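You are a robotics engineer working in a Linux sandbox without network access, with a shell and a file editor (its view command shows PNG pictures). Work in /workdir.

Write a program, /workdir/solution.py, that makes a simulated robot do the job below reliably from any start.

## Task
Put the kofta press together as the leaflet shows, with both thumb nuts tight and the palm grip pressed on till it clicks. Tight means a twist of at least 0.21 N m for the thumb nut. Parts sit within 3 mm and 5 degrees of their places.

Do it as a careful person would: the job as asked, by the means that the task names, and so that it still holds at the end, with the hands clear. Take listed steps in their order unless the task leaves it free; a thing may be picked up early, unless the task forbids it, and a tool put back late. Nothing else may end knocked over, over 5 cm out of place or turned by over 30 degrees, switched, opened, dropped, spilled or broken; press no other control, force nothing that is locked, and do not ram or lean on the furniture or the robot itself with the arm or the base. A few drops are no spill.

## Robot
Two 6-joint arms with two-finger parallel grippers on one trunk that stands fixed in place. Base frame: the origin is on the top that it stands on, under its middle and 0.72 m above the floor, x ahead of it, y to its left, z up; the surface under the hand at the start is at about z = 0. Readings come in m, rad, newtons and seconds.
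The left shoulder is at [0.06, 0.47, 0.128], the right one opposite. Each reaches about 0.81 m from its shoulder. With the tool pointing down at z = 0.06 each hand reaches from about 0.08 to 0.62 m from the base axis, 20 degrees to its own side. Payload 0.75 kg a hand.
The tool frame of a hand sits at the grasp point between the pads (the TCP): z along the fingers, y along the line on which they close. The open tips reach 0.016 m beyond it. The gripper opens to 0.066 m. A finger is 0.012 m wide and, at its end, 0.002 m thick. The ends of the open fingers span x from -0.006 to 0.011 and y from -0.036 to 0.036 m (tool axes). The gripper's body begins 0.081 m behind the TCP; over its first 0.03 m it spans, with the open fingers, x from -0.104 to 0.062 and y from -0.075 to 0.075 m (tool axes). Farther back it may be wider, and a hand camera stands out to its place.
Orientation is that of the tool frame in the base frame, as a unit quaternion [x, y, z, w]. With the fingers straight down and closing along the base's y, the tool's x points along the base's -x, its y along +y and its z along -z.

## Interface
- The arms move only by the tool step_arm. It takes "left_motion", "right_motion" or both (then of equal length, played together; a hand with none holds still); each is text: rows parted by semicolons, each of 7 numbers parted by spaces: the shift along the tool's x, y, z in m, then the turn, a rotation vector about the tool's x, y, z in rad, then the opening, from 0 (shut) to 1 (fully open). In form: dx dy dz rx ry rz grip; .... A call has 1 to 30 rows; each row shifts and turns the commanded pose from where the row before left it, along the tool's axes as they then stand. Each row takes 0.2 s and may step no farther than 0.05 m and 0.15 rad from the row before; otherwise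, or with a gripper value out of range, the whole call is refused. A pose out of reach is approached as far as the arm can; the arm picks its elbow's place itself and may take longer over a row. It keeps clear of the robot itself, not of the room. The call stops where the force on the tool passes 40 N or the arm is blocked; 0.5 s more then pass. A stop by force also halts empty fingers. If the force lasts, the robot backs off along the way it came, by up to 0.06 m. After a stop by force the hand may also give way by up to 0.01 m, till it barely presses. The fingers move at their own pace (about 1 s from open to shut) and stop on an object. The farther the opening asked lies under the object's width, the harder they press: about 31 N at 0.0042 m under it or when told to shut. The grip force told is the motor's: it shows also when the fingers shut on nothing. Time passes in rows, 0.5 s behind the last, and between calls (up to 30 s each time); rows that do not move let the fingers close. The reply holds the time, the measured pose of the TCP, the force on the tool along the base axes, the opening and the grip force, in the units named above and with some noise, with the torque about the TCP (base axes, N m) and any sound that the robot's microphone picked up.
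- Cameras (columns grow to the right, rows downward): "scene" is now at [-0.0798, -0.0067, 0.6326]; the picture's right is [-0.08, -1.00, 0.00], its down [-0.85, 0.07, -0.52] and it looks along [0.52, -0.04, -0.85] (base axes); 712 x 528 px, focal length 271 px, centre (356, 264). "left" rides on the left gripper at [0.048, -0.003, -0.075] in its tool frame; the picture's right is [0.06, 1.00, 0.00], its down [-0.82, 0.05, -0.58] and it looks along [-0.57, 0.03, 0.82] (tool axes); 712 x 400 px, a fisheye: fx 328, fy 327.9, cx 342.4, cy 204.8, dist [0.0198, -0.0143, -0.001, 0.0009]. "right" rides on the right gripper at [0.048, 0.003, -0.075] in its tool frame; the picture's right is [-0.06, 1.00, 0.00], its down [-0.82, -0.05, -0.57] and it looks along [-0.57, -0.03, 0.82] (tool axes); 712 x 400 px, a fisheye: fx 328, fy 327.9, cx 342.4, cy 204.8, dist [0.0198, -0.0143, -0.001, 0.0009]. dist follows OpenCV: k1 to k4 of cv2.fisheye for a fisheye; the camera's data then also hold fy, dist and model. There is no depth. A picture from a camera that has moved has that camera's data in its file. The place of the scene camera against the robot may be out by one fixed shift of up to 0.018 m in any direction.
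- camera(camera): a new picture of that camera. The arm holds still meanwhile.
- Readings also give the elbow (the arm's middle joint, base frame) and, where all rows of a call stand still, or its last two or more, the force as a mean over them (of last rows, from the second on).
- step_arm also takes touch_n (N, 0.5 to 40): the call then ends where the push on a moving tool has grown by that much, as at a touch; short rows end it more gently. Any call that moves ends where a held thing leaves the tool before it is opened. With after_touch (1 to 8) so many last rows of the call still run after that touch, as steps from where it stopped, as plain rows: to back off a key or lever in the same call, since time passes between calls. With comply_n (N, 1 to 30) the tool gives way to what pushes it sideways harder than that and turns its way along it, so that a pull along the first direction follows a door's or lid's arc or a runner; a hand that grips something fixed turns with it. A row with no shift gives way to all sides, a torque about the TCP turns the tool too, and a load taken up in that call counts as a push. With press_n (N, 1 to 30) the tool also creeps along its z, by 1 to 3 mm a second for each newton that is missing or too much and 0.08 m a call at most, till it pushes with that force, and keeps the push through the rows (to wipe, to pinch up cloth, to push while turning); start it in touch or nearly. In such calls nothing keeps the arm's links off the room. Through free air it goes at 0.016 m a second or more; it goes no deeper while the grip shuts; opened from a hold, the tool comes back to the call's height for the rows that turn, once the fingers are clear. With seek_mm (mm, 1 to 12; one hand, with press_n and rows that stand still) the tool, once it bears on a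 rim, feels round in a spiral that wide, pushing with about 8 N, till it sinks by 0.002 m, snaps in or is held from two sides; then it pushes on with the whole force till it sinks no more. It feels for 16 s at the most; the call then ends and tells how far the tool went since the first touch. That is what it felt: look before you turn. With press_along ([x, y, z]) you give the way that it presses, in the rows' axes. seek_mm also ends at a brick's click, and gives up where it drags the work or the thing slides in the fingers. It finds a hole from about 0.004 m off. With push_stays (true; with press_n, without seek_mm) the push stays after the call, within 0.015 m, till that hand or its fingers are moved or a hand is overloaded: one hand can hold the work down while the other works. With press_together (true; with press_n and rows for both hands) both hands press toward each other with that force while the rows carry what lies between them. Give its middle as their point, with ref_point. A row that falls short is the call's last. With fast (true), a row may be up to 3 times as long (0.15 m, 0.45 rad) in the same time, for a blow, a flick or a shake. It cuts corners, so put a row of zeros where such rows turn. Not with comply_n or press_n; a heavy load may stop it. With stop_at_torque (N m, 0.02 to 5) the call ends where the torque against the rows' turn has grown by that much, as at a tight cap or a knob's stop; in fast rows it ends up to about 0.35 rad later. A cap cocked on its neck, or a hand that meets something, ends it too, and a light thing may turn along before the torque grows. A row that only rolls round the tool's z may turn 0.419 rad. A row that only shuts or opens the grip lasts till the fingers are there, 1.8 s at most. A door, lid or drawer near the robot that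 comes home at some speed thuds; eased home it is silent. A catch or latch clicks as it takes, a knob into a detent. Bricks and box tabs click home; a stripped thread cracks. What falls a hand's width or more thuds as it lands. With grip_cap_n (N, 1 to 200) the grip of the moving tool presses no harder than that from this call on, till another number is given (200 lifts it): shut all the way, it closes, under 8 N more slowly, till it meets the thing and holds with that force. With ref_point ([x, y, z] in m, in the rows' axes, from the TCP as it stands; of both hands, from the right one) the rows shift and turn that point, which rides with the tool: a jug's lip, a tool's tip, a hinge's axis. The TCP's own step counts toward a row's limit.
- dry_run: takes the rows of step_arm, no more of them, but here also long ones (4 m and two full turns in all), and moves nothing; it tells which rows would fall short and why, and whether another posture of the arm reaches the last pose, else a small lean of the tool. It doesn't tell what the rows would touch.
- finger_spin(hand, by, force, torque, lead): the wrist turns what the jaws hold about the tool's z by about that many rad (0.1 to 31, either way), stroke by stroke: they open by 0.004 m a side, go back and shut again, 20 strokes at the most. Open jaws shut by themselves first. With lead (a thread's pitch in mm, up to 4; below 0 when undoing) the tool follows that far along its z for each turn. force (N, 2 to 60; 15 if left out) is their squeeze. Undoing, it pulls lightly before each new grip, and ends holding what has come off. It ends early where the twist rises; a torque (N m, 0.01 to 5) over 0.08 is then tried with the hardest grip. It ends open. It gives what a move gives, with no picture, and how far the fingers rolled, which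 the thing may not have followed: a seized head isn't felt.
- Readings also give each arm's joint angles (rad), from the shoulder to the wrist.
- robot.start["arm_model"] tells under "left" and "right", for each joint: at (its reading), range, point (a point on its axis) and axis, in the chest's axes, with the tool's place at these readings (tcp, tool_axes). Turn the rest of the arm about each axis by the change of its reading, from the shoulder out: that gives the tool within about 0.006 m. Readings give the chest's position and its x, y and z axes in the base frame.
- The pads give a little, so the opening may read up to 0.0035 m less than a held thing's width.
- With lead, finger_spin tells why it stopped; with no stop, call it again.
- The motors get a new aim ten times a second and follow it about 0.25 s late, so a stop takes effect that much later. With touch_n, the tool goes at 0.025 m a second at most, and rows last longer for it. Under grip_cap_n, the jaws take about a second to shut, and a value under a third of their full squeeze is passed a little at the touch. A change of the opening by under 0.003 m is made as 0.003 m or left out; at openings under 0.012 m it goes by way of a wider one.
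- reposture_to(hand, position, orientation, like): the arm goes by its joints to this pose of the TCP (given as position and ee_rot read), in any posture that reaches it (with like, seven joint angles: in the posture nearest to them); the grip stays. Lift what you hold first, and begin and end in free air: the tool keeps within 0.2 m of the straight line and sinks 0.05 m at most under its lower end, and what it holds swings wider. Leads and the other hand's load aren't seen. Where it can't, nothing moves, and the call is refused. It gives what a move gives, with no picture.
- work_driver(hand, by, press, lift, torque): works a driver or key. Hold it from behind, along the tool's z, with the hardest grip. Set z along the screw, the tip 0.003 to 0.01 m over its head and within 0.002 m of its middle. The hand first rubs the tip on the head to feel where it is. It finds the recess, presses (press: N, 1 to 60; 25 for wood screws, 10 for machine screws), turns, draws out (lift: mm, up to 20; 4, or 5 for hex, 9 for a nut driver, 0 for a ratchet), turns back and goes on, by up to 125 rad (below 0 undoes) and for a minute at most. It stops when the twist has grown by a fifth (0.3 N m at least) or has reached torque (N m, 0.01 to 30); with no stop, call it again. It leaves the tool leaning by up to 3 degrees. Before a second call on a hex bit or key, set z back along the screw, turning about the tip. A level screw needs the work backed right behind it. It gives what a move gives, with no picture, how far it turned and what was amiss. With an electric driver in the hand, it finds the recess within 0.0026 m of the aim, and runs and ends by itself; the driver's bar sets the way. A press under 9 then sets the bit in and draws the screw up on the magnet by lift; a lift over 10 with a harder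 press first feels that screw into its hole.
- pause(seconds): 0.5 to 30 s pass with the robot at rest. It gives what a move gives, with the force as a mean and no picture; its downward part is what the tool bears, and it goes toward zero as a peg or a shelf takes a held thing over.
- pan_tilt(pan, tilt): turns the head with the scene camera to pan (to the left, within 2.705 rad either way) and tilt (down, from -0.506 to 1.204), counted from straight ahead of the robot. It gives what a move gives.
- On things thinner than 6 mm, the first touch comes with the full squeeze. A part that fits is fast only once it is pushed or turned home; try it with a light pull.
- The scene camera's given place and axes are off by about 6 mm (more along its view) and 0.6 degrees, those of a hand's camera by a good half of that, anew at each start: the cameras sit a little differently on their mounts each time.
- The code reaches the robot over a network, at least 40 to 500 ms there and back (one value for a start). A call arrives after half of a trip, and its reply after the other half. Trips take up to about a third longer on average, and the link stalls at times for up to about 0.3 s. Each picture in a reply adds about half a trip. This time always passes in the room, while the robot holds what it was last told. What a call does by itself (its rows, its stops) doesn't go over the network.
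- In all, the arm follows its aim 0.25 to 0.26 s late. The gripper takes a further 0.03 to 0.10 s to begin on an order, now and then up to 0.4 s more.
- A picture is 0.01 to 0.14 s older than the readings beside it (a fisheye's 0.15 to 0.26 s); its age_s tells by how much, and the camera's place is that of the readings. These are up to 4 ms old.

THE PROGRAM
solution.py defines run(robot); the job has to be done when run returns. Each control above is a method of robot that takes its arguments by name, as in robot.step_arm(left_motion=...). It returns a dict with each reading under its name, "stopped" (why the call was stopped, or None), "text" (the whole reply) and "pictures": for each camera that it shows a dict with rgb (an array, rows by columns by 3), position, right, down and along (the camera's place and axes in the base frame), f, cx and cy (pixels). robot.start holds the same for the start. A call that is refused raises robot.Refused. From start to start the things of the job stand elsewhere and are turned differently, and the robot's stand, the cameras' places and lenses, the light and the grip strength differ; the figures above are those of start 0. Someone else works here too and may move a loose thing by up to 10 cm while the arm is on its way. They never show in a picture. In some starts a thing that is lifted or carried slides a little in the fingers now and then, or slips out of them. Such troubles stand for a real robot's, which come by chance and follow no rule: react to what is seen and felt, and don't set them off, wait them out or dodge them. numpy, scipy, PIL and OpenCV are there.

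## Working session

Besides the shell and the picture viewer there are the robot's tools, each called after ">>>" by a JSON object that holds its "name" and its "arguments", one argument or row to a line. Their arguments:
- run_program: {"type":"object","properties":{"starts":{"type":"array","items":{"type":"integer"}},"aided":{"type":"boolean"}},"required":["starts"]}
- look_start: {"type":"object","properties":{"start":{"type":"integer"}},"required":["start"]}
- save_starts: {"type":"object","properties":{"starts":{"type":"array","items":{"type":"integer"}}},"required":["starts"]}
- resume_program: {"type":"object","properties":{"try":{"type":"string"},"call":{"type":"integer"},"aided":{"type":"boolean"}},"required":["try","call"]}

Start 0 reads:
clock: 0.0
left_position: [0.3374, 0.2464, 0.2507]
left_ee_rot: [0.001, 1.0, 0.004, -0.006]
left_force: [0.6, 0.6, 1.2]
left_torque: [0.02, 0.04, 0.02]
left_grip_width: 0.0661
left_grasp_force: 0.0
left_joint angles: [0.677, 0.002, 0.0, 1.492, 0.002, 1.662, 0.675]
left_elbow: [0.1068, 0.4321, 0.4281]
right_position: [0.3498, -0.046, 0.2181]
right_ee_rot: [0.001, 1.0, -0.007, -0.004]
right_force: [0.2, 1.2, 0.9]
right_torque: [0.03, -0.01, 0.02]
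right_grip_width: 0.0661
right_grasp_force: 0.0
right_joint angles: [0.972, 0.658, 0.0, 0.613, 0.0, 1.888, 0.972]
right_elbow: [0.1898, -0.28, 0.3291]
chest position: [-0.0001, -0.0, 0.1279]
chest axes: [[1.0, 0.0, 0.0], [0.0, 1.0, 0.0], [0.0, 0.0, 1.0]]
head pan, tilt: [-0.084, 1.025]
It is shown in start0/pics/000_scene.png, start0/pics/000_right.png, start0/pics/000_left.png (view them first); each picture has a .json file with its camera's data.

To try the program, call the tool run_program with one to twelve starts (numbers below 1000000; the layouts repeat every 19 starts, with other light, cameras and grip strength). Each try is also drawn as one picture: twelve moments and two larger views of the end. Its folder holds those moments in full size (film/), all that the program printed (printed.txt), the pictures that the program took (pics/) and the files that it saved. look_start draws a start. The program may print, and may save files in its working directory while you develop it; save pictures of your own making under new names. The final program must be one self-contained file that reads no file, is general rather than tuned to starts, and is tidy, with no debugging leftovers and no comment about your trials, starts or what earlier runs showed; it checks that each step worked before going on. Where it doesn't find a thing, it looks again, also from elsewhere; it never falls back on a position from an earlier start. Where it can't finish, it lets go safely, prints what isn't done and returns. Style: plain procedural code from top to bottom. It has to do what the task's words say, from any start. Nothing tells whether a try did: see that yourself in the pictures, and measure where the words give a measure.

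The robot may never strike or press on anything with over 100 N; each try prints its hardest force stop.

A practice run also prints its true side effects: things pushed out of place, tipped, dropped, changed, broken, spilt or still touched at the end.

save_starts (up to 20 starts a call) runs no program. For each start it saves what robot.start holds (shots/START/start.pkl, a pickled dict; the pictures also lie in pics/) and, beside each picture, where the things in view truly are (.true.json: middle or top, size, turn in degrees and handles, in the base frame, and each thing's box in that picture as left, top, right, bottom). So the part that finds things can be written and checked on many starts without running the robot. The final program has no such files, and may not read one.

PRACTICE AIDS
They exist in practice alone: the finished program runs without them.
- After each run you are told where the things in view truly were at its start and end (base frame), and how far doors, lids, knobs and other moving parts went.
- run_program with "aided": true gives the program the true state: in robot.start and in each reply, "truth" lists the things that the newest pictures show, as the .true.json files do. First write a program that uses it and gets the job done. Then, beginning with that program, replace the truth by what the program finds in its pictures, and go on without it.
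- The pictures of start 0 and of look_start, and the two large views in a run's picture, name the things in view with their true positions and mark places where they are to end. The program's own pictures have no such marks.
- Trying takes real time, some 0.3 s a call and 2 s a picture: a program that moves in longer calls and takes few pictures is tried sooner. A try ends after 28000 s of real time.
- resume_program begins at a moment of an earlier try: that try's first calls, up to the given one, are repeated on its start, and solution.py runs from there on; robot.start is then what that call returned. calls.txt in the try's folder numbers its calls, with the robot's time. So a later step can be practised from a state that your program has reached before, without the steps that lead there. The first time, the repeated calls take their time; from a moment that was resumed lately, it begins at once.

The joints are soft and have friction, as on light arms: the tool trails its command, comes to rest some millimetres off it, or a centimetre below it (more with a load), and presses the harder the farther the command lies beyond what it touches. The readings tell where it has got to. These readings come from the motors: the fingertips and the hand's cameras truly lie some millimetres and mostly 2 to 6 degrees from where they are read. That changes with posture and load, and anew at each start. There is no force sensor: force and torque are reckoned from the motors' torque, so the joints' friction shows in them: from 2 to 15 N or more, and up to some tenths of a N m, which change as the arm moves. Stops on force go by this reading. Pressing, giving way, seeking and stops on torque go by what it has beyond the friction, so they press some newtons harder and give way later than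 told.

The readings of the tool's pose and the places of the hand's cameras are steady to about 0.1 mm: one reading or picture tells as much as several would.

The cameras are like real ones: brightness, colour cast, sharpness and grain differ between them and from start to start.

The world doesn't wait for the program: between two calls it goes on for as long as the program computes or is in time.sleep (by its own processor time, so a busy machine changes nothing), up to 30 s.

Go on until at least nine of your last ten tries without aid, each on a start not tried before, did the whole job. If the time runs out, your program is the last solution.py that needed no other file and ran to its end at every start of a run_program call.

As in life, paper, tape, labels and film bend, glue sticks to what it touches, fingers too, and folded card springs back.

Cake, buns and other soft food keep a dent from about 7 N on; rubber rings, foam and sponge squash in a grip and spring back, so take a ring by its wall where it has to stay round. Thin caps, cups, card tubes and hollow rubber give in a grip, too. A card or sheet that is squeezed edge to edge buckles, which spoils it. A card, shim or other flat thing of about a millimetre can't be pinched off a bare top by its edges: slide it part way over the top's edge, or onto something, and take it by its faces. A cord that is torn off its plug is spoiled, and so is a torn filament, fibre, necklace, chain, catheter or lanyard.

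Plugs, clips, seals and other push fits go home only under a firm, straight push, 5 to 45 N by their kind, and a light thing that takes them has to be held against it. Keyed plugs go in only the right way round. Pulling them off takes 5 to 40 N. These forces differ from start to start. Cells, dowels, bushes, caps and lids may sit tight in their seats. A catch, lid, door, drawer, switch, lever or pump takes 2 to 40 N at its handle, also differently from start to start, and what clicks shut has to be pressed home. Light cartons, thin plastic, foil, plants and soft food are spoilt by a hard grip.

```bash
cd /workdir; ls -laR . | head -50; cat start0/pics/*.json; nproc; free -g; python3 -c "import cv2, scipy, numpy; print(cv2.__version__, scipy.__version__, numpy.__version__)"; python3 --version; pip list 2>/dev/null
```

```text
.:
total 16
drwxr-xr-x  4 agent agent 4096 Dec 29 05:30 .
drwxr-xr-x 22 root  root  4096 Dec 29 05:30 ..
drwxr-xr-x  2 agent agent 4096 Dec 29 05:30 pics
drwxr-xr-x  3 agent agent 4096 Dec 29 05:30 start0

./pics:
total 8
drwxr-xr-x 2 agent agent 4096 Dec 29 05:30 .
drwxr-xr-x 4 agent agent 4096 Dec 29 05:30 ..

./start0:
total 12
drwxr-xr-x 3 agent agent 4096 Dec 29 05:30 .
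drwxr-xr-x 4 agent agent 4096 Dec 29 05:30 ..
drwxr-xr-x 2 agent agent 4096 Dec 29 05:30 pics

./start0/pics:
total 1308
drwxr-xr-x 2 agent agent   4096 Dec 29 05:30 .
drwxr-xr-x 3 agent agent   4096 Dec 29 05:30 ..
-rw-r--r-- 1 agent agent    273 Jan  1  1970 000_left.json
-rw-r--r-- 1 agent agent 373180 Jan  1  1970 000_left.png
-rw-r--r-- 1 agent agent    275 Jan  1  1970 000_right.json
-rw-r--r-- 1 agent agent 323638 Jan  1  1970 000_right.png
-rw-r--r-- 1 agent agent    199 Jan  1  1970 000_scene.json
-rw-r--r-- 1 agent agent 612908 Jan  1  1970 000_scene.png
{"position": [0.2891, 0.2429, 0.3259], "right": [-0.0582, 0.9983, 0.0103], "down": [0.8247, 0.0423, 0.564], "along": [0.5626, 0.0413, -0.8257], "f": 328.0, "cx": 342.4, "cy": 204.8, "fy": 327.9, "dist": [0.0198, -0.0143, -0.001, 0.0009], "model": "fisheye", "age_s": 0.212}{"position": [0.3032, -0.0417, 0.2928], "right": [0.0606, 0.9981, -0.0139], "down": [0.8228, -0.0421, 0.5667], "along": [0.565, -0.0457, -0.8239], "f": 328.0, "cx": 342.4, "cy": 204.8, "fy": 327.9, "dist": [0.0198, -0.0143, -0.001, 0.0009], "model": "fisheye", "age_s": 0.26}{"position": [-0.0798, -0.0067, 0.6326], "right": [-0.083, -0.9966, 0.0], "down": [-0.8518, 0.0709, -0.5191], "along": [0.5173, -0.0431, -0.8547], "f": 271.4, "cx": 356.0, "cy": 264.0, "age_s": 0.08}2
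               total        used        free      shared  buff/cache   available
Mem:               3           0           3           0           0           3
Swap:              0           0           0
4.12.0 1.16.1 2.3.5
Python 3.13.15
```

View /workdir/start0/pics/000_scene.png

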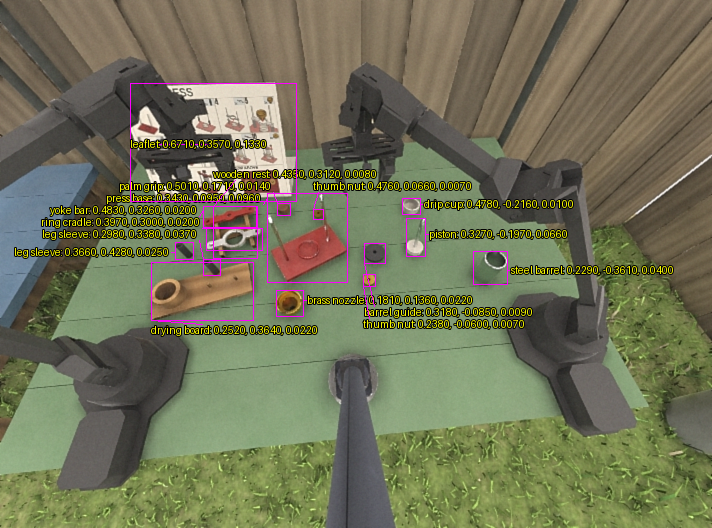

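View /workdir/start0/pics/000_right.png

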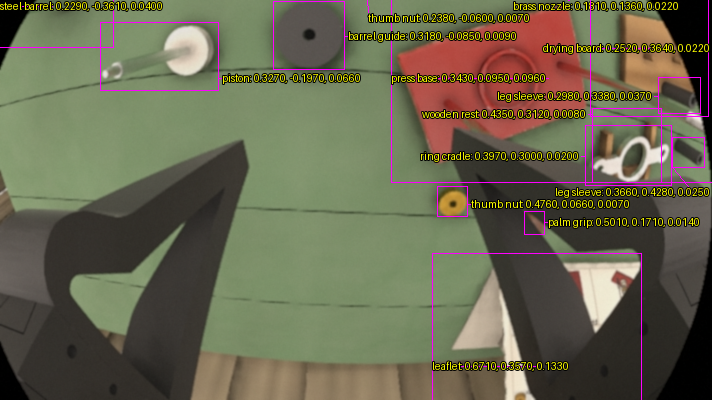

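View /workdir/start0/pics/000_left.png

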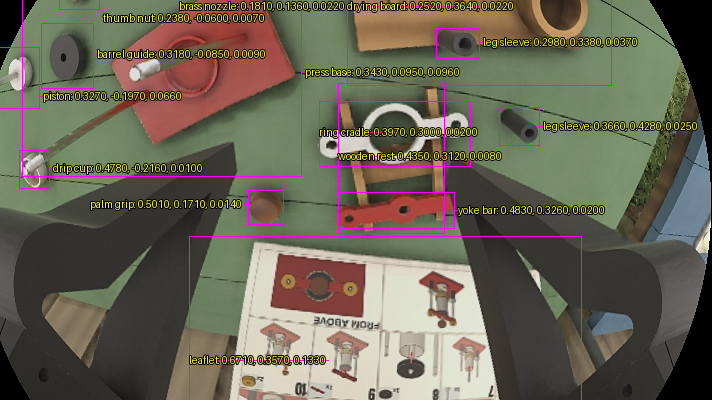

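>>> {"name": "save_starts", "arguments": {
  "starts": [0,1,2,3,4,5,6,7,8,9,10,11,12,13,14,15,16,17,18]
}}

```text
shots/0: start.pkl, pics/000_scene.true.json, pics/000_right.true.json, pics/000_left.true.json
shots/1: start.pkl, pics/000_scene.true.json, pics/000_right.true.json, pics/000_left.true.json
shots/2: start.pkl, pics/000_scene.true.json, pics/000_right.true.json, pics/000_left.true.json
shots/3: start.pkl, pics/000_scene.true.json, pics/000_right.true.json, pics/000_left.true.json
shots/4: start.pkl, pics/000_scene.true.json, pics/000_right.true.json, pics/000_left.true.json
shots/5: start.pkl, pics/000_scene.true.json, pics/000_right.true.json, pics/000_left.true.json
shots/6: start.pkl, pics/000_scene.true.json, pics/000_right.true.json, pics/000_left.true.json
shots/7: start.pkl, pics/000_scene.true.json, pics/000_right.true.json, pics/000_left.true.json
shots/8: start.pkl, pics/000_scene.true.json, pics/000_right.true.json, pics/000_left.true.json
shots/9: start.pkl, pics/000_scene.true.json, pics/000_right.true.json, pics/000_left.true.json
shots/10: start.pkl, pics/000_scene.true.json, pics/000_right.true.json, pics/000_left.true.json
shots/11: start.pkl, pics/000_scene.true.json, pics/000_right.true.json, pics/000_left.true.json
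shots/12: start.pkl, pics/000_scene.true.json, pics/000_right.true.json, pics/000_left.true.json
shots/13: start.pkl, pics/000_scene.true.json, pics/000_right.true.json, pics/000_left.true.json
shots/14: start.pkl, pics/000_scene.true.json, pics/000_right.true.json, pics/000_left.true.json
shots/15: start.pkl, pics/000_scene.true.json, pics/000_right.true.json, pics/000_left.true.json
shots/16: start.pkl, pics/000_scene.true.json, pics/000_right.true.json, pics/000_left.true.json
shots/17: start.pkl, pics/000_scene.true.json, pics/000_right.true.json, pics/000_left.true.json
shots/18: start.pkl, pics/000_scene.true.json, pics/000_right.true.json, pics/000_left.true.json
```

```bash
cd /workdir; ls -R shots/0; cat shots/0/pics/000_scene.true.json; echo; python3 -c "
import pickle
d=pickle.load(open('shots/0/start.pkl','rb'))
for k,v in d.items():
    if k=='pictures':
        for c,p in v.items():
            print(c,{a:(b if a!='rgb' else b.shape) for a,b in p.items()})
    else: print(k,':',v)
"
```

```text
shots/0:
pics
start.pkl

shots/0/pics:
000_left.json
000_left.png
000_left.true.json
000_right.json
000_right.png
000_right.true.json
000_scene.json
000_scene.png
000_scene.true.json
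{"time_s": 0.0, "things": [{"name": "press base", "centre": [0.343, 0.095, 0.096], "size": [0.18, 0.11, 0.193], "yaw": 116.0, "tilt": 0, "foot_top_z": [0.0, 0.193], "box": [267, 193, 347, 282]}, {"name": "drip cup", "centre": [0.478, -0.216, 0.01], "size": [0.05, 0.05, 0.02], "yaw": -94.0, "tilt": 0, "foot_top_z": [0.0, 0.02], "box": [402, 198, 420, 214]}, {"name": "leg sleeve", "centre": [0.366, 0.428, 0.025], "size": [0.02, 0.02, 0.05], "yaw": 159.0, "tilt": 0, "foot_top_z": [0.0, 0.05], "box": [175, 242, 193, 259]}, {"name": "leg sleeve", "centre": [0.298, 0.338, 0.037], "size": [0.02, 0.02, 0.05], "yaw": -17.0, "tilt": 0, "foot_top_z": [0.012, 0.062], "box": [203, 259, 220, 275]}, {"name": "ring cradle", "centre": [0.397, 0.3, 0.02], "size": [0.15, 0.063, 0.008], "yaw": -73.0, "tilt": 0, "foot_top_z": [0.016, 0.024], "box": [206, 228, 262, 250]}, {"name": "brass nozzle", "centre": [0.181, 0.136, 0.022], "size": [0.059, 0.059, 0.044], "yaw": -52.0, "tilt": 0, "foot_top_z": [0.0, 0.044], "box": [276, 290, 303, 316]}, {"name": "steel barrel", "centre": [0.229, -0.361, 0.04], "size": [0.051, 0.051, 0.08], "yaw": -124.0, "tilt": 0, "foot_top_z": [0.0, 0.08], "box": [473, 251, 507, 284]}, {"name": "piston", "centre": [0.327, -0.197, 0.066], "size": [0.045, 0.045, 0.132], "yaw": -39.0, "tilt": 0, "foot_top_z": [0.0, 0.132], "box": [406, 218, 425, 256]}, {"name": "barrel guide", "centre": [0.318, -0.085, 0.009], "size": [0.056, 0.056, 0.017], "yaw": 175.0, "tilt": 0, "foot_top_z": [0.0, 0.017], "box": [364, 243, 385, 263]}, {"name": "yoke bar", "centre": [0.483, 0.326, 0.02], "size": [0.15, 0.036, 0.008], "yaw": -73.0, "tilt": 0, "foot_top_z": [0.016, 0.024], "box": [203, 206, 256, 227]}, {"name": "thumb nut", "centre": [0.476, 0.066, 0.007], "size": [0.03, 0.03, 0.014], "yaw":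 -165.0, "tilt": 0, "foot_top_z": [0.0, 0.014], "box": [313, 209, 323, 219]}, {"name": "thumb nut", "centre": [0.238, -0.06, 0.007], "size": [0.03, 0.03, 0.014], "yaw": -123.0, "tilt": 0, "foot_top_z": [0.0, 0.014], "box": [363, 274, 375, 286]}, {"name": "palm grip", "centre": [0.501, 0.171, 0.014], "size": [0.038, 0.038, 0.027], "yaw": 151.0, "tilt": 0, "foot_top_z": [0.0, 0.027], "box": [277, 203, 290, 215]}, {"name": "wooden rest", "centre": [0.435, 0.312, 0.008], "size": [0.096, 0.156, 0.016], "yaw": -73.0, "tilt": 0, "foot_top_z": [0.0, 0.016], "box": [213, 206, 257, 258]}, {"name": "drying board", "centre": [0.252, 0.364, 0.022], "size": [0.24, 0.09, 0.044], "yaw": -77.0, "tilt": 0, "foot_top_z": [0.0, 0.044], "box": [151, 262, 253, 320]}, {"name": "leaflet", "centre": [0.671, 0.357, 0.133], "size": [0.42, 0.193, 0.265], "yaw": -93.0, "tilt": 0, "foot_top_z": [0.0, 0.265], "box": [130, 83, 296, 201]}]}
stopped : None
text : clock: 0.0
left_position: [0.3374, 0.2464, 0.2507]
left_ee_rot: [0.001, 1.0, 0.004, -0.006]
left_force: [0.6, 0.6, 1.2]
left_torque: [0.02, 0.04, 0.02]
left_grip_width: 0.0661
left_grasp_force: 0.0
left_joint angles: [0.677, 0.002, 0.0, 1.492, 0.002, 1.662, 0.675]
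left_elbow: [0.1068, 0.4321, 0.4281]
right_position: [0.3498, -0.046, 0.2181]
right_ee_rot: [0.001, 1.0, -0.007, -0.004]
right_force: [0.2, 1.2, 0.9]
right_torque: [0.03, -0.01, 0.02]
right_grip_width: 0.0661
right_grasp_force: 0.0
right_joint angles: [0.972, 0.658, 0.0, 0.613, 0.0, 1.888, 0.972]
right_elbow: [0.1898, -0.28, 0.3291]
chest position: [-0.0001, -0.0, 0.1279]
chest axes: [[1.0, 0.0, 0.0], [0.0, 1.0, 0.0], [0.0, 0.0, 1.0]]
head pan, tilt: [-0.084, 1.025]
clock : 0.0
left_position : [0.3374, 0.2464, 0.2507]
left_ee_rot : [0.001, 1.0, 0.004, -0.006]
left_force : [0.6, 0.6, 1.2]
left_torque : [0.02, 0.04, 0.02]
left_grip_width : 0.0661
left_grasp_force : 0.0
left_joint angles : [0.677, 0.002, 0.0, 1.492, 0.002, 1.662, 0.675]
left_elbow : [0.1068, 0.4321, 0.4281]
right_position : [0.3498, -0.046, 0.2181]
right_ee_rot : [0.001, 1.0, -0.007, -0.004]
right_force : [0.2, 1.2, 0.9]
right_torque : [0.03, -0.01, 0.02]
right_grip_width : 0.0661
right_grasp_force : 0.0
right_joint angles : [0.972, 0.658, 0.0, 0.613, 0.0, 1.888, 0.972]
right_elbow : [0.1898, -0.28, 0.3291]
chest position : [-0.0001, -0.0, 0.1279]
chest axes : [[1.0, 0.0, 0.0], [0.0, 1.0, 0.0], [0.0, 0.0, 1.0]]
head pan, tilt : [-0.084, 1.025]
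scene {'position': array([-0.0798, -0.0067,  0.6326]), 'right': array([-0.083 , -0.9966,  0.    ]), 'down': array([-0.8518,  0.0709, -0.5191]), 'along': array([ 0.5173, -0.0431, -0.8547]), 'f': 271.4, 'cx': 356.0, 'cy': 264.0, 'age_s': 0.08, 'rgb': (528, 712, 3)}
right {'position': array([ 0.3032, -0.0417,  0.2928]), 'right': array([ 0.0606,  0.9981, -0.0139]), 'down': array([ 0.8228, -0.0421,  0.5667]), 'along': array([ 0.565 , -0.0457, -0.8239]), 'f': 328.0, 'cx': 342.4, 'cy': 204.8, 'fy': 327.9, 'dist': array([ 0.0198, -0.0143, -0.001 ,  0.0009]), 'model': 'fisheye', 'age_s': 0.26, 'rgb': (400, 712, 3)}
left {'position': array([0.2891, 0.2429, 0.3259]), 'right': array([-0.0582,  0.9983,  0.0103]), 'down': array([0.8247, 0.0423, 0.564 ]), 'along': array([ 0.5626,  0.0413, -0.8257]), 'f': 328.0, 'cx': 342.4, 'cy': 204.8, 'fy': 327.9, 'dist': array([ 0.0198, -0.0143, -0.001 ,  0.0009]), 'model': 'fisheye', 'age_s': 0.212, 'rgb': (400, 712, 3)}
arm_model : {'left': {'at': [0.67789, 0.00262, 0.0, 1.49295, 0.00175, 1.66138, 0.67527], 'range': [[-3.05433, 3.05433], [-1.81514, 1.22173], [0.0, 0.0], [0.03491, 3.10669], [-3.05433, 3.05433], [-1.8326, 2.19911], [-3.05433, 3.05433]], 'point': [[0.06, 0.47, -0.048], [0.06, 0.47, 0.0], [0.06, 0.47, 0.0], [0.107, 0.4322, 0.2999], [0.2623, 0.3071, 0.3149], [0.34, 0.2445, 0.3224], [0.3386, 0.2454, 0.2177]], 'axis': [[0.0, 0.0, -1.0], [0.6272, 0.7789, 0.0], [0.0, 0.0, 0.0], [0.6272, 0.7789, 0.0], [-0.7767, 0.6254, -0.0752], [0.6273, 0.7788, -0.0017], [0.0129, -0.0082, 0.9999]], 'slides': [False, False, False, False, False, False, False], 'tcp': [0.3375, 0.2462, 0.1227], 'tool_axes': [[-0.9999, 0.0019, 0.0122], [0.002, 1.0, 0.0082], [-0.0121, 0.0082, -0.9999]]}, 'right': {'at': [0.97128, 0.65729, 0.0, 0.61313, 0.0, 1.88845, 0.97145], 'range':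 [[-3.05433, 3.05433], [-1.81514, 1.22173], [0.0, 0.0], [0.03491, 3.10669], [-3.05433, 3.05433], [-1.8326, 2.19911], [-3.05433, 3.05433]], 'point': [[0.06, -0.47, -0.048], [0.06, -0.47, 0.0], [0.06, -0.47, 0.0], [0.19, -0.2797, 0.2011], [0.2978, -0.122, 0.2603], [0.3517, -0.0431, 0.2899], [0.3507, -0.0446, 0.1851]], 'axis': [[0.0, 0.0, 1.0], [-0.8256, 0.5642, 0.0], [0.0, 0.0, 0.0], [-0.8256, 0.5642, 0.0], [0.539, 0.7887, 0.2957], [-0.8256, 0.5642, -0.0001], [-0.0097, -0.0144, -0.9999]], 'slides': [False, False, False, False, False, False, False], 'tcp': [0.3498, -0.046, 0.0901], 'tool_axes': [[-1.0, 0.0009, 0.0089], [0.0008, 0.9999, -0.0144], [-0.0089, -0.0144, -0.9999]]}}
```

```bash
cd /workdir; mkdir -p v; cat > sheet.py <<'E'
import pickle,cv2,numpy as np,sys
ims=[]
for s in range(19):
    d=pickle.load(open(f'shots/{s}/start.pkl','rb'))
    im=d['pictures']['scene']['rgb'][...,::-1].copy()
    cv2.putText(im,str(s),(10,30),0,1,(0,255,255),2)
    ims.append(im)
ims.append(ims[0]*0)
for k in range(5):
    a=ims[4*k:4*k+4]
    cv2.imwrite(f'v/sheet{k}.png',np.vstack([np.hstack(a[:2]),np.hstack(a[2:])]))
E
python3 sheet.py
python3 - <<'E'
import json,pickle
for s in range(19):
    d=pickle.load(open(f'/workdir/shots/{s}/start.pkl','rb'))
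    t=json.load(open(f'/workdir/shots/{s}/pics/000_scene.true.json'))['things']
    print('---',s,d['left_position'],d['right_position'],d['head pan, tilt'],d['chest position'],d['arm_model']['left']['point'][0], d['pictures']['scene']['position'])
    print('; '.join(f"{x['name']} {x['centre'][0]:.3f},{x['centre'][1]:.3f},{x['foot_top_z']} y{x['yaw']:.0f} t{x['tilt']}" for x in t))
E
```

```text
--- 0 [0.3374, 0.2464, 0.2507] [0.3498, -0.046, 0.2181] [-0.084, 1.025] [-0.0001, -0.0, 0.1279] [0.06, 0.47, -0.048] [-0.0798 -0.0067  0.6326]
press base 0.343,0.095,[0.0, 0.193] y116 t0; drip cup 0.478,-0.216,[0.0, 0.02] y-94 t0; leg sleeve 0.366,0.428,[0.0, 0.05] y159 t0; leg sleeve 0.298,0.338,[0.012, 0.062] y-17 t0; ring cradle 0.397,0.300,[0.016, 0.024] y-73 t0; brass nozzle 0.181,0.136,[0.0, 0.044] y-52 t0; steel barrel 0.229,-0.361,[0.0, 0.08] y-124 t0; piston 0.327,-0.197,[0.0, 0.132] y-39 t0; barrel guide 0.318,-0.085,[0.0, 0.017] y175 t0; yoke bar 0.483,0.326,[0.016, 0.024] y-73 t0; thumb nut 0.476,0.066,[0.0, 0.014] y-165 t0; thumb nut 0.238,-0.060,[0.0, 0.014] y-123 t0; palm grip 0.501,0.171,[0.0, 0.027] y151 t0; wooden rest 0.435,0.312,[0.0, 0.016] y-73 t0; drying board 0.252,0.364,[0.0, 0.044] y-77 t0; leaflet 0.671,0.357,[0.0, 0.265] y-93 t0
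--- 1 [0.3382, 0.0996, 0.2506] [0.3318, -0.1201, 0.219] [0.028, 1.044] [-0.0001, -0.0, 0.128] [0.06, 0.47, -0.048] [-0.0812  0.0022  0.6311]
press base 0.412,-0.152,[0.0, 0.193] y-174 t0; drip cup 0.214,-0.020,[0.0, 0.02] y-141 t0; leg sleeve 0.318,0.143,[0.0, 0.05] y138 t0; leg sleeve 0.354,0.084,[0.0, 0.05] y-133 t0; ring cradle 0.376,0.288,[0.016, 0.024] y-77 t0; brass nozzle 0.203,0.296,[0.009, 0.062] y-133 t7; steel barrel 0.244,0.084,[0.0, 0.08] y171 t0; piston 0.225,-0.281,[0.0, 0.132] y-179 t0; barrel guide 0.441,-0.294,[0.0, 0.017] y-26 t0; yoke bar 0.464,0.308,[0.016, 0.024] y-77 t0; thumb nut 0.225,-0.156,[0.0, 0.014] y79 t0; thumb nut 0.296,0.023,[0.0, 0.014] y87 t0; palm grip 0.028,-0.240,[0.0, 0.027] y-34 t0; wooden rest 0.415,0.297,[0.0, 0.016] y-77 t0; drying board 0.188,0.288,[0.0, 0.044] y-120 t0; leaflet 0.624,0.280,[0.0, 0.265] y-89 t0
--- 2 [0.3474, 0.0576, 0.2181] [0.3769, -0.2852, 0.2526] [-0.152, 1.063] [-0.0001, -0.0001, 0.1279] [0.06, 0.47, -0.048] [-0.0837 -0.0117  0.6297]
press base 0.286,-0.105,[0.0, 0.193] y93 t0; drip cup 0.449,0.084,[0.0, 0.02] y179 t0; leg sleeve 0.055,0.202,[0.0, 0.05] y-92 t0; leg sleeve 0.414,-0.034,[0.0, 0.05] y-115 t0; ring cradle 0.256,0.248,[0.016, 0.024] y-71 t0; brass nozzle 0.358,0.077,[0.0, 0.044] y81 t0; steel barrel 0.167,-0.128,[0.0, 0.08] y-152 t0; piston 0.498,-0.068,[0.0, 0.132] y67 t0; barrel guide 0.148,-0.343,[0.0, 0.017] y7 t0; yoke bar 0.341,0.277,[0.016, 0.024] y-71 t0; thumb nut 0.283,0.088,[0.0, 0.014] y68 t0; thumb nut 0.336,-0.283,[0.0, 0.014] y-177 t0; palm grip 0.153,-0.265,[0.0, 0.027] y-104 t0; wooden rest 0.294,0.261,[0.0, 0.016] y-71 t0; leaflet 0.616,0.245,[0.0, 0.265] y-88 t0; drying board 0.108,0.232,[0.0, 0.044] y-76 t0
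--- 3 [0.3448, 0.0737, 0.2184] [0.3232, -0.2652, 0.2844] [-0.084, 1.018] [-0.0002, -0.0001, 0.1281] [0.06, 0.47, -0.048] [-0.0791 -0.0068  0.6333]
press base 0.291,-0.099,[0.0, 0.193] y70 t0; drip cup 0.605,-0.152,[0.0, 0.02] y-73 t0; leg sleeve 0.498,-0.037,[0.0, 0.05] y113 t0; leg sleeve 0.533,-0.101,[0.0, 0.05] y-157 t0; ring cradle 0.431,0.174,[0.016, 0.024] y-68 t0; brass nozzle 0.173,0.334,[0.0, 0.044] y-12 t0; steel barrel 0.472,-0.321,[0.0, 0.08] y87 t0; piston 0.192,-0.275,[0.0, 0.132] y-57 t0; barrel guide 0.297,-0.475,[0.0, 0.017] y-52 t0; yoke bar 0.515,0.207,[0.016, 0.024] y-68 t0; thumb nut 0.469,-0.431,[0.0, 0.014] y91 t0; thumb nut 0.320,-0.320,[0.0, 0.014] y-108 t0; palm grip 0.648,-0.372,[0.0, 0.027] y145 t0; drying board 0.255,0.194,[0.0, 0.044] y-69 t0; wooden rest 0.468,0.189,[0.0, 0.016] y-68 t0; leaflet 0.708,0.199,[0.0, 0.265] y-84 t0
--- 4 [0.3252, 0.1359, 0.2192] [0.3297, -0.1264, 0.2192] [-0.127, 0.906] [-0.0002, -0.0001, 0.128] [0.06, 0.47, -0.048] [-0.0709 -0.0113  0.6428]
press base 0.393,0.051,[0.0, 0.193] y-22 t0; drip cup 0.622,-0.056,[0.0, 0.02] y154 t0; leg sleeve 0.237,0.046,[0.0, 0.05] y-179 t0; leg sleeve 0.199,0.335,[0.012, 0.062] y-40 t0; ring cradle 0.441,0.296,[0.016, 0.024] y-97 t0; brass nozzle 0.229,0.123,[0.0, 0.044] y-77 t0; steel barrel 0.461,-0.461,[0.0, 0.08] y4 t0; piston 0.386,-0.150,[0.0, 0.132] y-116 t0; barrel guide 0.391,-0.299,[0.0, 0.017] y-115 t0; yoke bar 0.530,0.285,[0.016, 0.024] y-97 t0; thumb nut 0.178,-0.071,[0.0, 0.014] y162 t0; thumb nut 0.546,-0.278,[0.0, 0.014] y2 t0; palm grip 0.525,-0.112,[0.0, 0.027] y40 t0; drying board 0.255,0.323,[0.0, 0.044] y-56 t0; wooden rest 0.481,0.291,[0.0, 0.016] y-97 t0; leaflet 0.687,0.324,[0.0, 0.265] y-89 t0
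--- 5 [0.3154, 0.1592, 0.2711] [0.3429, -0.0848, 0.2183] [0.155, 0.859] [0.0, -0.0001, 0.1279] [0.06, 0.47, -0.048] [-0.0678  0.0144  0.6472]
press base 0.415,0.064,[0.0, 0.193] y-90 t0; drip cup 0.487,-0.112,[0.0, 0.02] y-152 t0; leg sleeve 0.469,0.473,[0.0, 0.05] y-41 t0; leg sleeve 0.289,-0.007,[0.0, 0.05] y71 t0; ring cradle 0.438,0.326,[0.016, 0.024] y-89 t0; brass nozzle 0.250,0.171,[0.0, 0.044] y-62 t0; steel barrel 0.567,-0.011,[0.0, 0.08] y34 t0; piston 0.612,-0.225,[0.0, 0.132] y63 t0; barrel guide 0.415,-0.295,[0.0, 0.017] y-116 t0; yoke bar 0.528,0.327,[0.016, 0.024] y-89 t0; thumb nut 0.259,0.046,[0.0, 0.014] y152 t0; thumb nut 0.426,-0.208,[0.0, 0.014] y101 t0; palm grip 0.191,-0.262,[0.0, 0.027] y-67 t0; wooden rest 0.478,0.327,[0.0, 0.016] y-89 t0; drying board 0.325,0.390,[0.0, 0.044] y-90 t0
--- 6 [0.3481, 0.2803, 0.2701] [0.2882, -0.0211, 0.2182] [0.297, 0.784] [0.0001, -0.0001, 0.128] [0.06, 0.47, -0.048] [-0.066   0.0288  0.6544]
press base 0.545,0.024,[0.0, 0.193] y173 t0; drip cup 0.242,-0.098,[0.0, 0.02] y129 t0; leg sleeve 0.362,0.029,[0.0, 0.05] y8 t0; leg sleeve 0.595,0.297,[0.0, 0.05] y-141 t0; ring cradle 0.425,0.292,[0.016, 0.024] y-88 t0; brass nozzle 0.424,0.448,[0.0, 0.044] y4 t0; steel barrel 0.263,0.156,[0.0, 0.08] y73 t0; piston 0.431,-0.100,[0.0, 0.132] y-13 t0; barrel guide 0.367,-0.249,[0.0, 0.017] y162 t0; yoke bar 0.515,0.295,[0.016, 0.024] y-88 t0; thumb nut 0.508,-0.248,[0.0, 0.014] y-78 t0; thumb nut 0.440,-0.165,[0.0, 0.014] y-50 t0; palm grip 0.304,0.036,[0.0, 0.027] y-13 t0; drying board 0.325,0.340,[0.0, 0.044] y-90 t0; wooden rest 0.465,0.293,[0.0, 0.016] y-88 t0; leaflet 0.727,0.355,[0.0, 0.265] y-91 t0
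--- 7 [0.3244, 0.1381, 0.2198] [0.3301, -0.1234, 0.2454] [0.061, 1.019] [-0.0001, -0.0001, 0.1281] [0.06, 0.47, -0.048] [-0.0792  0.0049  0.6332]
press base 0.226,-0.053,[0.0, 0.193] y-27 t0; drip cup 0.537,-0.133,[0.0, 0.02] y-2 t0; leg sleeve 0.294,0.262,[0.012, 0.062] y-131 t0; leg sleeve 0.241,0.126,[0.0, 0.05] y37 t0; ring cradle 0.388,0.307,[0.016, 0.024] y-98 t0; brass nozzle 0.175,0.361,[0.0, 0.044] y-117 t0; steel barrel 0.311,-0.318,[0.0, 0.08] y73 t0; piston 0.333,0.084,[0.0, 0.132] y173 t0; barrel guide 0.340,-0.213,[0.0, 0.017] y172 t0; yoke bar 0.478,0.295,[0.016, 0.024] y-98 t0; thumb nut 0.448,-0.180,[0.0, 0.014] y174 t0; thumb nut 0.615,-0.050,[0.0, 0.014] y-67 t0; palm grip 0.421,0.018,[0.0, 0.027] y19 t0; drying board 0.279,0.316,[0.0, 0.044] y-90 t0; wooden rest 0.428,0.301,[0.0, 0.016] y-98 t0; leaflet 0.682,0.299,[0.0, 0.265] y-88 t0
--- 8 [0.3266, 0.1329, 0.2193] [0.3249, -0.137, 0.2191] [-0.098, 1.087] [0.0001, -0.0001, 0.128] [0.06, 0.47, -0.048] [-0.0853 -0.0074  0.6278]
press base 0.322,0.005,[0.0, 0.193] y141 t0; drip cup 0.215,-0.171,[0.0, 0.02] y-30 t0; leg sleeve 0.244,0.365,[0.0, 0.05] y119 t0; leg sleeve 0.440,0.136,[0.0, 0.05] y-24 t0; ring cradle 0.289,0.242,[0.016, 0.024] y-83 t0; brass nozzle 0.058,0.150,[0.0, 0.044] y-102 t0; steel barrel 0.137,0.040,[0.0, 0.08] y-158 t0; piston 0.087,-0.168,[0.0, 0.132] y-15 t0; barrel guide 0.228,-0.482,[0.0, 0.017] y78 t0; yoke bar 0.379,0.253,[0.016, 0.024] y-83 t0; thumb nut 0.342,-0.323,[0.0, 0.014] y-174 t0; thumb nut 0.291,-0.140,[0.0, 0.014] y52 t0; palm grip 0.082,-0.331,[0.0, 0.027] y-34 t0; wooden rest 0.329,0.247,[0.0, 0.016] y-83 t0; leaflet 0.576,0.257,[0.0, 0.265] y-89 t0; drying board 0.093,0.238,[0.0, 0.044] y-62 t0
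--- 9 [0.3368, 0.1029, 0.2187] [0.309, -0.1696, 0.267] [-0.017, 0.927] [0.0001, 0.0, 0.128] [0.06, 0.47, -0.048] [-0.0716 -0.0015  0.641 ]
press base 0.332,-0.094,[0.0, 0.193] y175 t0; drip cup 0.300,0.094,[0.0, 0.02] y-160 t0; leg sleeve 0.488,0.385,[0.0, 0.05] y160 t0; leg sleeve 0.472,0.020,[0.0, 0.05] y-122 t0; ring cradle 0.463,0.243,[0.016, 0.024] y-102 t0; brass nozzle 0.211,0.420,[0.0, 0.044] y29 t0; steel barrel 0.311,-0.227,[0.0, 0.08] y157 t0; piston 0.121,-0.296,[0.0, 0.132] y-54 t0; barrel guide 0.455,-0.222,[0.0, 0.017] y88 t0; yoke bar 0.551,0.225,[0.016, 0.024] y-102 t0; thumb nut 0.581,-0.098,[0.0, 0.014] y-172 t0; thumb nut 0.427,-0.334,[0.0, 0.014] y-123 t0; palm grip 0.628,-0.197,[0.0, 0.027] y167 t0; drying board 0.240,0.266,[0.0, 0.044] y-85 t0; wooden rest 0.502,0.235,[0.0, 0.016] y-102 t0; leaflet 0.714,0.234,[0.0, 0.265] y-94 t0
--- 10 [0.3374, 0.0995, 0.2185] [0.3684, -0.1948, 0.22] [-0.33, 1.068] [-0.0, 0.0002, 0.1278] [0.06, 0.47, -0.048] [-0.0873 -0.0249  0.6293]
press base 0.361,-0.095,[0.0, 0.193] y52 t0; drip cup 0.326,-0.512,[0.0, 0.02] y-161 t0; leg sleeve 0.485,0.296,[0.0, 0.05] y-110 t0; leg sleeve 0.597,-0.034,[0.0, 0.05] y169 t0; ring cradle 0.351,0.156,[0.016, 0.024] y-97 t0; brass nozzle 0.123,0.045,[0.0, 0.044] y-41 t0; steel barrel 0.580,-0.126,[0.0, 0.08] y65 t0; piston 0.618,-0.211,[0.0, 0.132] y-121 t0; barrel guide 0.526,-0.542,[0.0, 0.017] y60 t0; yoke bar 0.440,0.145,[0.016, 0.024] y-97 t0; thumb nut 0.536,-0.243,[0.0, 0.014] y19 t0; thumb nut 0.227,-0.357,[0.0, 0.014] y-134 t0; palm grip 0.546,0.096,[0.0, 0.027] y108 t0; wooden rest 0.391,0.151,[0.0, 0.016] y-97 t0; drying board 0.200,0.170,[0.0, 0.044] y-88 t0; leaflet 0.726,0.194,[0.0, 0.265] y-91 t0
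--- 11 [0.34, 0.0926, 0.2186] [0.3469, -0.2321, 0.2503] [-0.12, 1.072] [-0.0001, -0.0001, 0.1278] [0.06, 0.47, -0.048] [-0.0841 -0.0092  0.6291]
press base 0.265,-0.013,[0.0, 0.193] y64 t0; drip cup 0.490,-0.293,[0.0, 0.02] y5 t0; leg sleeve 0.090,0.099,[0.0, 0.05] y-169 t0; leg sleeve 0.400,0.048,[0.0, 0.05] y-3 t0; ring cradle 0.263,0.267,[0.016, 0.024] y-92 t0; brass nozzle 0.068,0.200,[0.0, 0.044] y-147 t0; steel barrel 0.240,-0.337,[0.0, 0.08] y25 t0; piston 0.023,-0.298,[0.0, 0.132] y-118 t0; barrel guide 0.286,-0.528,[0.0, 0.017] y82 t0; yoke bar 0.352,0.263,[0.016, 0.024] y-92 t0; thumb nut 0.422,-0.205,[0.0, 0.014] y22 t0; thumb nut 0.431,-0.104,[0.0, 0.014] y-152 t0; palm grip 0.209,-0.222,[0.0, 0.027] y109 t0; wooden rest 0.302,0.265,[0.0, 0.016] y-92 t0; leaflet 0.570,0.284,[0.0, 0.265] y-87 t0; drying board 0.131,0.229,[0.0, 0.044] y-91 t0
--- 12 [0.3234, 0.3134, 0.2462] [0.384, -0.6325, 0.2089] [0.246, 0.988] [0.0, 0.0002, 0.1281] [0.06, 0.47, -0.048] [-0.079   0.0203  0.6357]
press base 0.298,0.121,[0.0, 0.193] y102 t0; drip cup 0.671,0.031,[0.0, 0.02] y133 t0; leg sleeve 0.254,0.395,[0.0, 0.05] y93 t0; leg sleeve 0.417,0.279,[-0.004, 0.022] y85 t90; ring cradle 0.447,0.394,[0.016, 0.024] y-85 t0; brass nozzle 0.283,0.520,[0.0, 0.044] y-148 t0; steel barrel 0.371,-0.079,[0.0, 0.08] y69 t0; piston 0.275,-0.223,[0.0, 0.132] y-101 t0; barrel guide 0.417,-0.230,[0.0, 0.017] y-51 t0; yoke bar 0.537,0.401,[0.016, 0.024] y-85 t0; thumb nut 0.531,0.079,[0.0, 0.014] y98 t0; thumb nut 0.463,-0.008,[0.0, 0.014] y-43 t0; palm grip 0.512,-0.125,[0.0, 0.027] y-3 t0; drying board 0.336,0.384,[0.0, 0.044] y-90 t0; wooden rest 0.487,0.397,[0.0, 0.016] y-85 t0; leaflet 0.698,0.485,[0.0, 0.265] y-94 t0
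--- 13 [0.3298, 0.1248, 0.2189] [0.3065, -0.1748, 0.2721] [-0.227, 0.972] [0.0001, -0.0001, 0.1279] [0.06, 0.47, -0.048] [-0.0774 -0.019   0.637 ]
press base 0.347,-0.136,[0.0, 0.193] y132 t0; drip cup 0.232,-0.473,[0.0, 0.02] y159 t0; leg sleeve 0.263,0.170,[-0.004, 0.022] y-93 t90; leg sleeve 0.321,0.335,[-0.004, 0.022] y9 t90; ring cradle 0.450,0.192,[0.016, 0.024] y-76 t0; brass nozzle 0.223,0.134,[0.0, 0.044] y-93 t0; steel barrel 0.264,-0.354,[0.0, 0.08] y147 t0; piston 0.471,-0.348,[0.0, 0.132] y17 t0; barrel guide 0.400,-0.574,[0.0, 0.017] y-134 t0; yoke bar 0.537,0.214,[0.016, 0.024] y-76 t0; thumb nut 0.499,-0.225,[0.0, 0.014] y105 t0; thumb nut 0.522,-0.043,[0.0, 0.014] y-173 t0; palm grip 0.619,-0.092,[0.0, 0.027] y95 t0; drying board 0.335,0.185,[0.0, 0.044] y-88 t0; wooden rest 0.489,0.202,[0.0, 0.016] y-76 t0; leaflet 0.713,0.181,[0.0, 0.265] y-89 t0
--- 14 [0.3163, 0.1554, 0.2193] [0.3343, -0.1107, 0.2188] [-0.059, 1.098] [-0.0001, -0.0001, 0.128] [0.06, 0.47, -0.048] [-0.086  -0.0043  0.6271]
press base 0.373,0.043,[0.0, 0.193] y105 t0; drip cup 0.216,-0.122,[0.0, 0.02] y136 t0; leg sleeve 0.412,0.388,[0.0, 0.05] y-139 t0; leg sleeve 0.108,0.074,[0.012, 0.062] y134 t0; ring cradle 0.267,0.248,[0.016, 0.024] y-98 t0; brass nozzle 0.038,0.221,[-0.025, 0.067] y87 t57; steel barrel 0.531,-0.071,[0.0, 0.08] y134 t0; piston 0.194,-0.224,[0.0, 0.132] y5 t0; barrel guide 0.299,-0.388,[0.0, 0.017] y101 t0; yoke bar 0.356,0.236,[0.016, 0.024] y-98 t0; thumb nut 0.256,-0.315,[0.0, 0.014] y127 t0; thumb nut 0.157,0.008,[0.0, 0.014] y-3 t0; palm grip 0.481,-0.237,[0.0, 0.027] y99 t0; wooden rest 0.307,0.243,[0.0, 0.016] y-98 t0; drying board 0.102,0.185,[0.0, 0.044] y-108 t0; leaflet 0.616,0.218,[0.0, 0.265] y-94 t0
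--- 15 [0.3007, 0.1848, 0.2528] [0.3419, -0.0846, 0.2179] [-0.208, 0.979] [0.0001, -0.0001, 0.1279] [0.06, 0.47, -0.048] [-0.0775 -0.0174  0.6365]
press base 0.298,0.022,[0.0, 0.193] y74 t0; drip cup 0.506,-0.140,[0.0, 0.02] y-5 t0; leg sleeve 0.149,0.153,[0.0, 0.05] y2 t0; leg sleeve 0.188,0.007,[0.0, 0.05] y-1 t0; ring cradle 0.339,0.229,[0.016, 0.024] y-77 t0; brass nozzle 0.125,0.267,[0.0, 0.044] y27 t0; steel barrel 0.123,-0.005,[0.0, 0.08] y-72 t0; piston 0.396,-0.392,[0.0, 0.132] y71 t0; barrel guide 0.229,-0.398,[0.0, 0.017] y-49 t0; yoke bar 0.427,0.249,[0.016, 0.024] y-77 t0; thumb nut 0.087,-0.226,[0.0, 0.014] y156 t0; thumb nut 0.373,-0.133,[0.0, 0.014] y-169 t0; palm grip 0.181,-0.168,[0.0, 0.027] y-39 t0; wooden rest 0.378,0.238,[0.0, 0.016] y-77 t0; drying board 0.225,0.290,[0.0, 0.044] y-90 t0; leaflet 0.615,0.334,[0.0, 0.265] y-84 t0
--- 16 [0.3489, 0.0508, 0.2176] [0.3024, -0.1822, 0.2587] [0.014, 1.079] [0.0, 0.0001, 0.1279] [0.06, 0.47, -0.048] [-0.0841  0.0011  0.6285]
press base 0.149,-0.126,[0.0, 0.193] y-167 t0; drip cup 0.326,-0.166,[0.0, 0.02] y7 t0; leg sleeve 0.129,0.101,[0.0, 0.05] y-50 t0; leg sleeve 0.374,0.033,[0.0, 0.05] y-32 t0; ring cradle 0.281,0.193,[0.016, 0.024] y-94 t0; brass nozzle 0.263,0.380,[0.0, 0.044] y-161 t0; steel barrel 0.451,0.044,[0.0, 0.08] y-171 t0; piston 0.297,-0.069,[0.0, 0.132] y48 t0; barrel guide 0.053,-0.300,[0.0, 0.017] y141 t0; yoke bar 0.371,0.186,[0.016, 0.024] y-94 t0; thumb nut 0.223,-0.307,[0.0, 0.014] y54 t0; thumb nut 0.370,-0.319,[0.0, 0.014] y48 t0; palm grip 0.362,-0.388,[0.0, 0.027] y-34 t0; wooden rest 0.321,0.190,[0.0, 0.016] y-94 t0; drying board 0.175,0.240,[0.0, 0.044] y-90 t0; leaflet 0.561,0.313,[0.0, 0.265] y-89 t0
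--- 17 [0.3355, 0.1075, 0.2186] [0.3243, -0.1389, 0.2196] [-0.094, 0.972] [-0.0, -0.0, 0.128] [0.06, 0.47, -0.048] [-0.0757 -0.008   0.637 ]
press base 0.322,0.093,[0.0, 0.193] y-2 t0; drip cup 0.323,-0.436,[0.0, 0.02] y-9 t0; leg sleeve 0.528,0.079,[0.0, 0.05] y69 t0; leg sleeve 0.562,-0.007,[0.0, 0.05] y-170 t0; ring cradle 0.417,0.267,[0.016, 0.024] y-79 t0; brass nozzle 0.199,0.287,[0.0, 0.044] y-74 t0; steel barrel 0.518,-0.206,[0.0, 0.08] y161 t0; piston 0.340,-0.265,[0.0, 0.132] y-3 t0; barrel guide 0.494,-0.098,[0.0, 0.017] y-105 t0; yoke bar 0.505,0.285,[0.016, 0.024] y-79 t0; thumb nut 0.368,-0.336,[0.0, 0.014] y174 t0; thumb nut 0.382,-0.020,[0.0, 0.014] y-19 t0; palm grip 0.422,-0.420,[0.0, 0.027] y13 t0; wooden rest 0.456,0.275,[0.0, 0.016] y-79 t0; drying board 0.264,0.308,[0.0, 0.044] y-88 t0; leaflet 0.701,0.220,[0.0, 0.265] y-88 t0
--- 18 [0.3384, 0.0996, 0.2184] [0.3313, -0.1203, 0.2192] [-0.075, 0.941] [-0.0001, 0.0, 0.1279] [0.06, 0.47, -0.048] [-0.0729 -0.0066  0.6397]
press base 0.578,-0.051,[0.0, 0.193] y2 t0; drip cup 0.376,-0.133,[0.0, 0.02] y-3 t0; leg sleeve 0.179,0.253,[0.0, 0.05] y173 t0; leg sleeve 0.350,-0.041,[0.0, 0.05] y114 t0; ring cradle 0.402,0.215,[0.016, 0.024] y-87 t0; brass nozzle 0.181,0.078,[0.0, 0.044] y19 t0; steel barrel 0.364,0.051,[0.0, 0.08] y45 t0; piston 0.283,-0.053,[0.0, 0.132] y163 t0; barrel guide 0.294,-0.171,[0.0, 0.017] y40 t0; yoke bar 0.492,0.219,[0.016, 0.024] y-87 t0; thumb nut 0.206,-0.371,[0.0, 0.014] y90 t0; thumb nut 0.446,-0.295,[0.0, 0.014] y128 t0; palm grip 0.157,-0.200,[0.0, 0.027] y109 t0; wooden rest 0.442,0.217,[0.0, 0.016] y-87 t0; drying board 0.275,0.240,[0.0, 0.044] y-90 t0; leaflet 0.648,0.275,[0.0, 0.265] y-94 t0
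```

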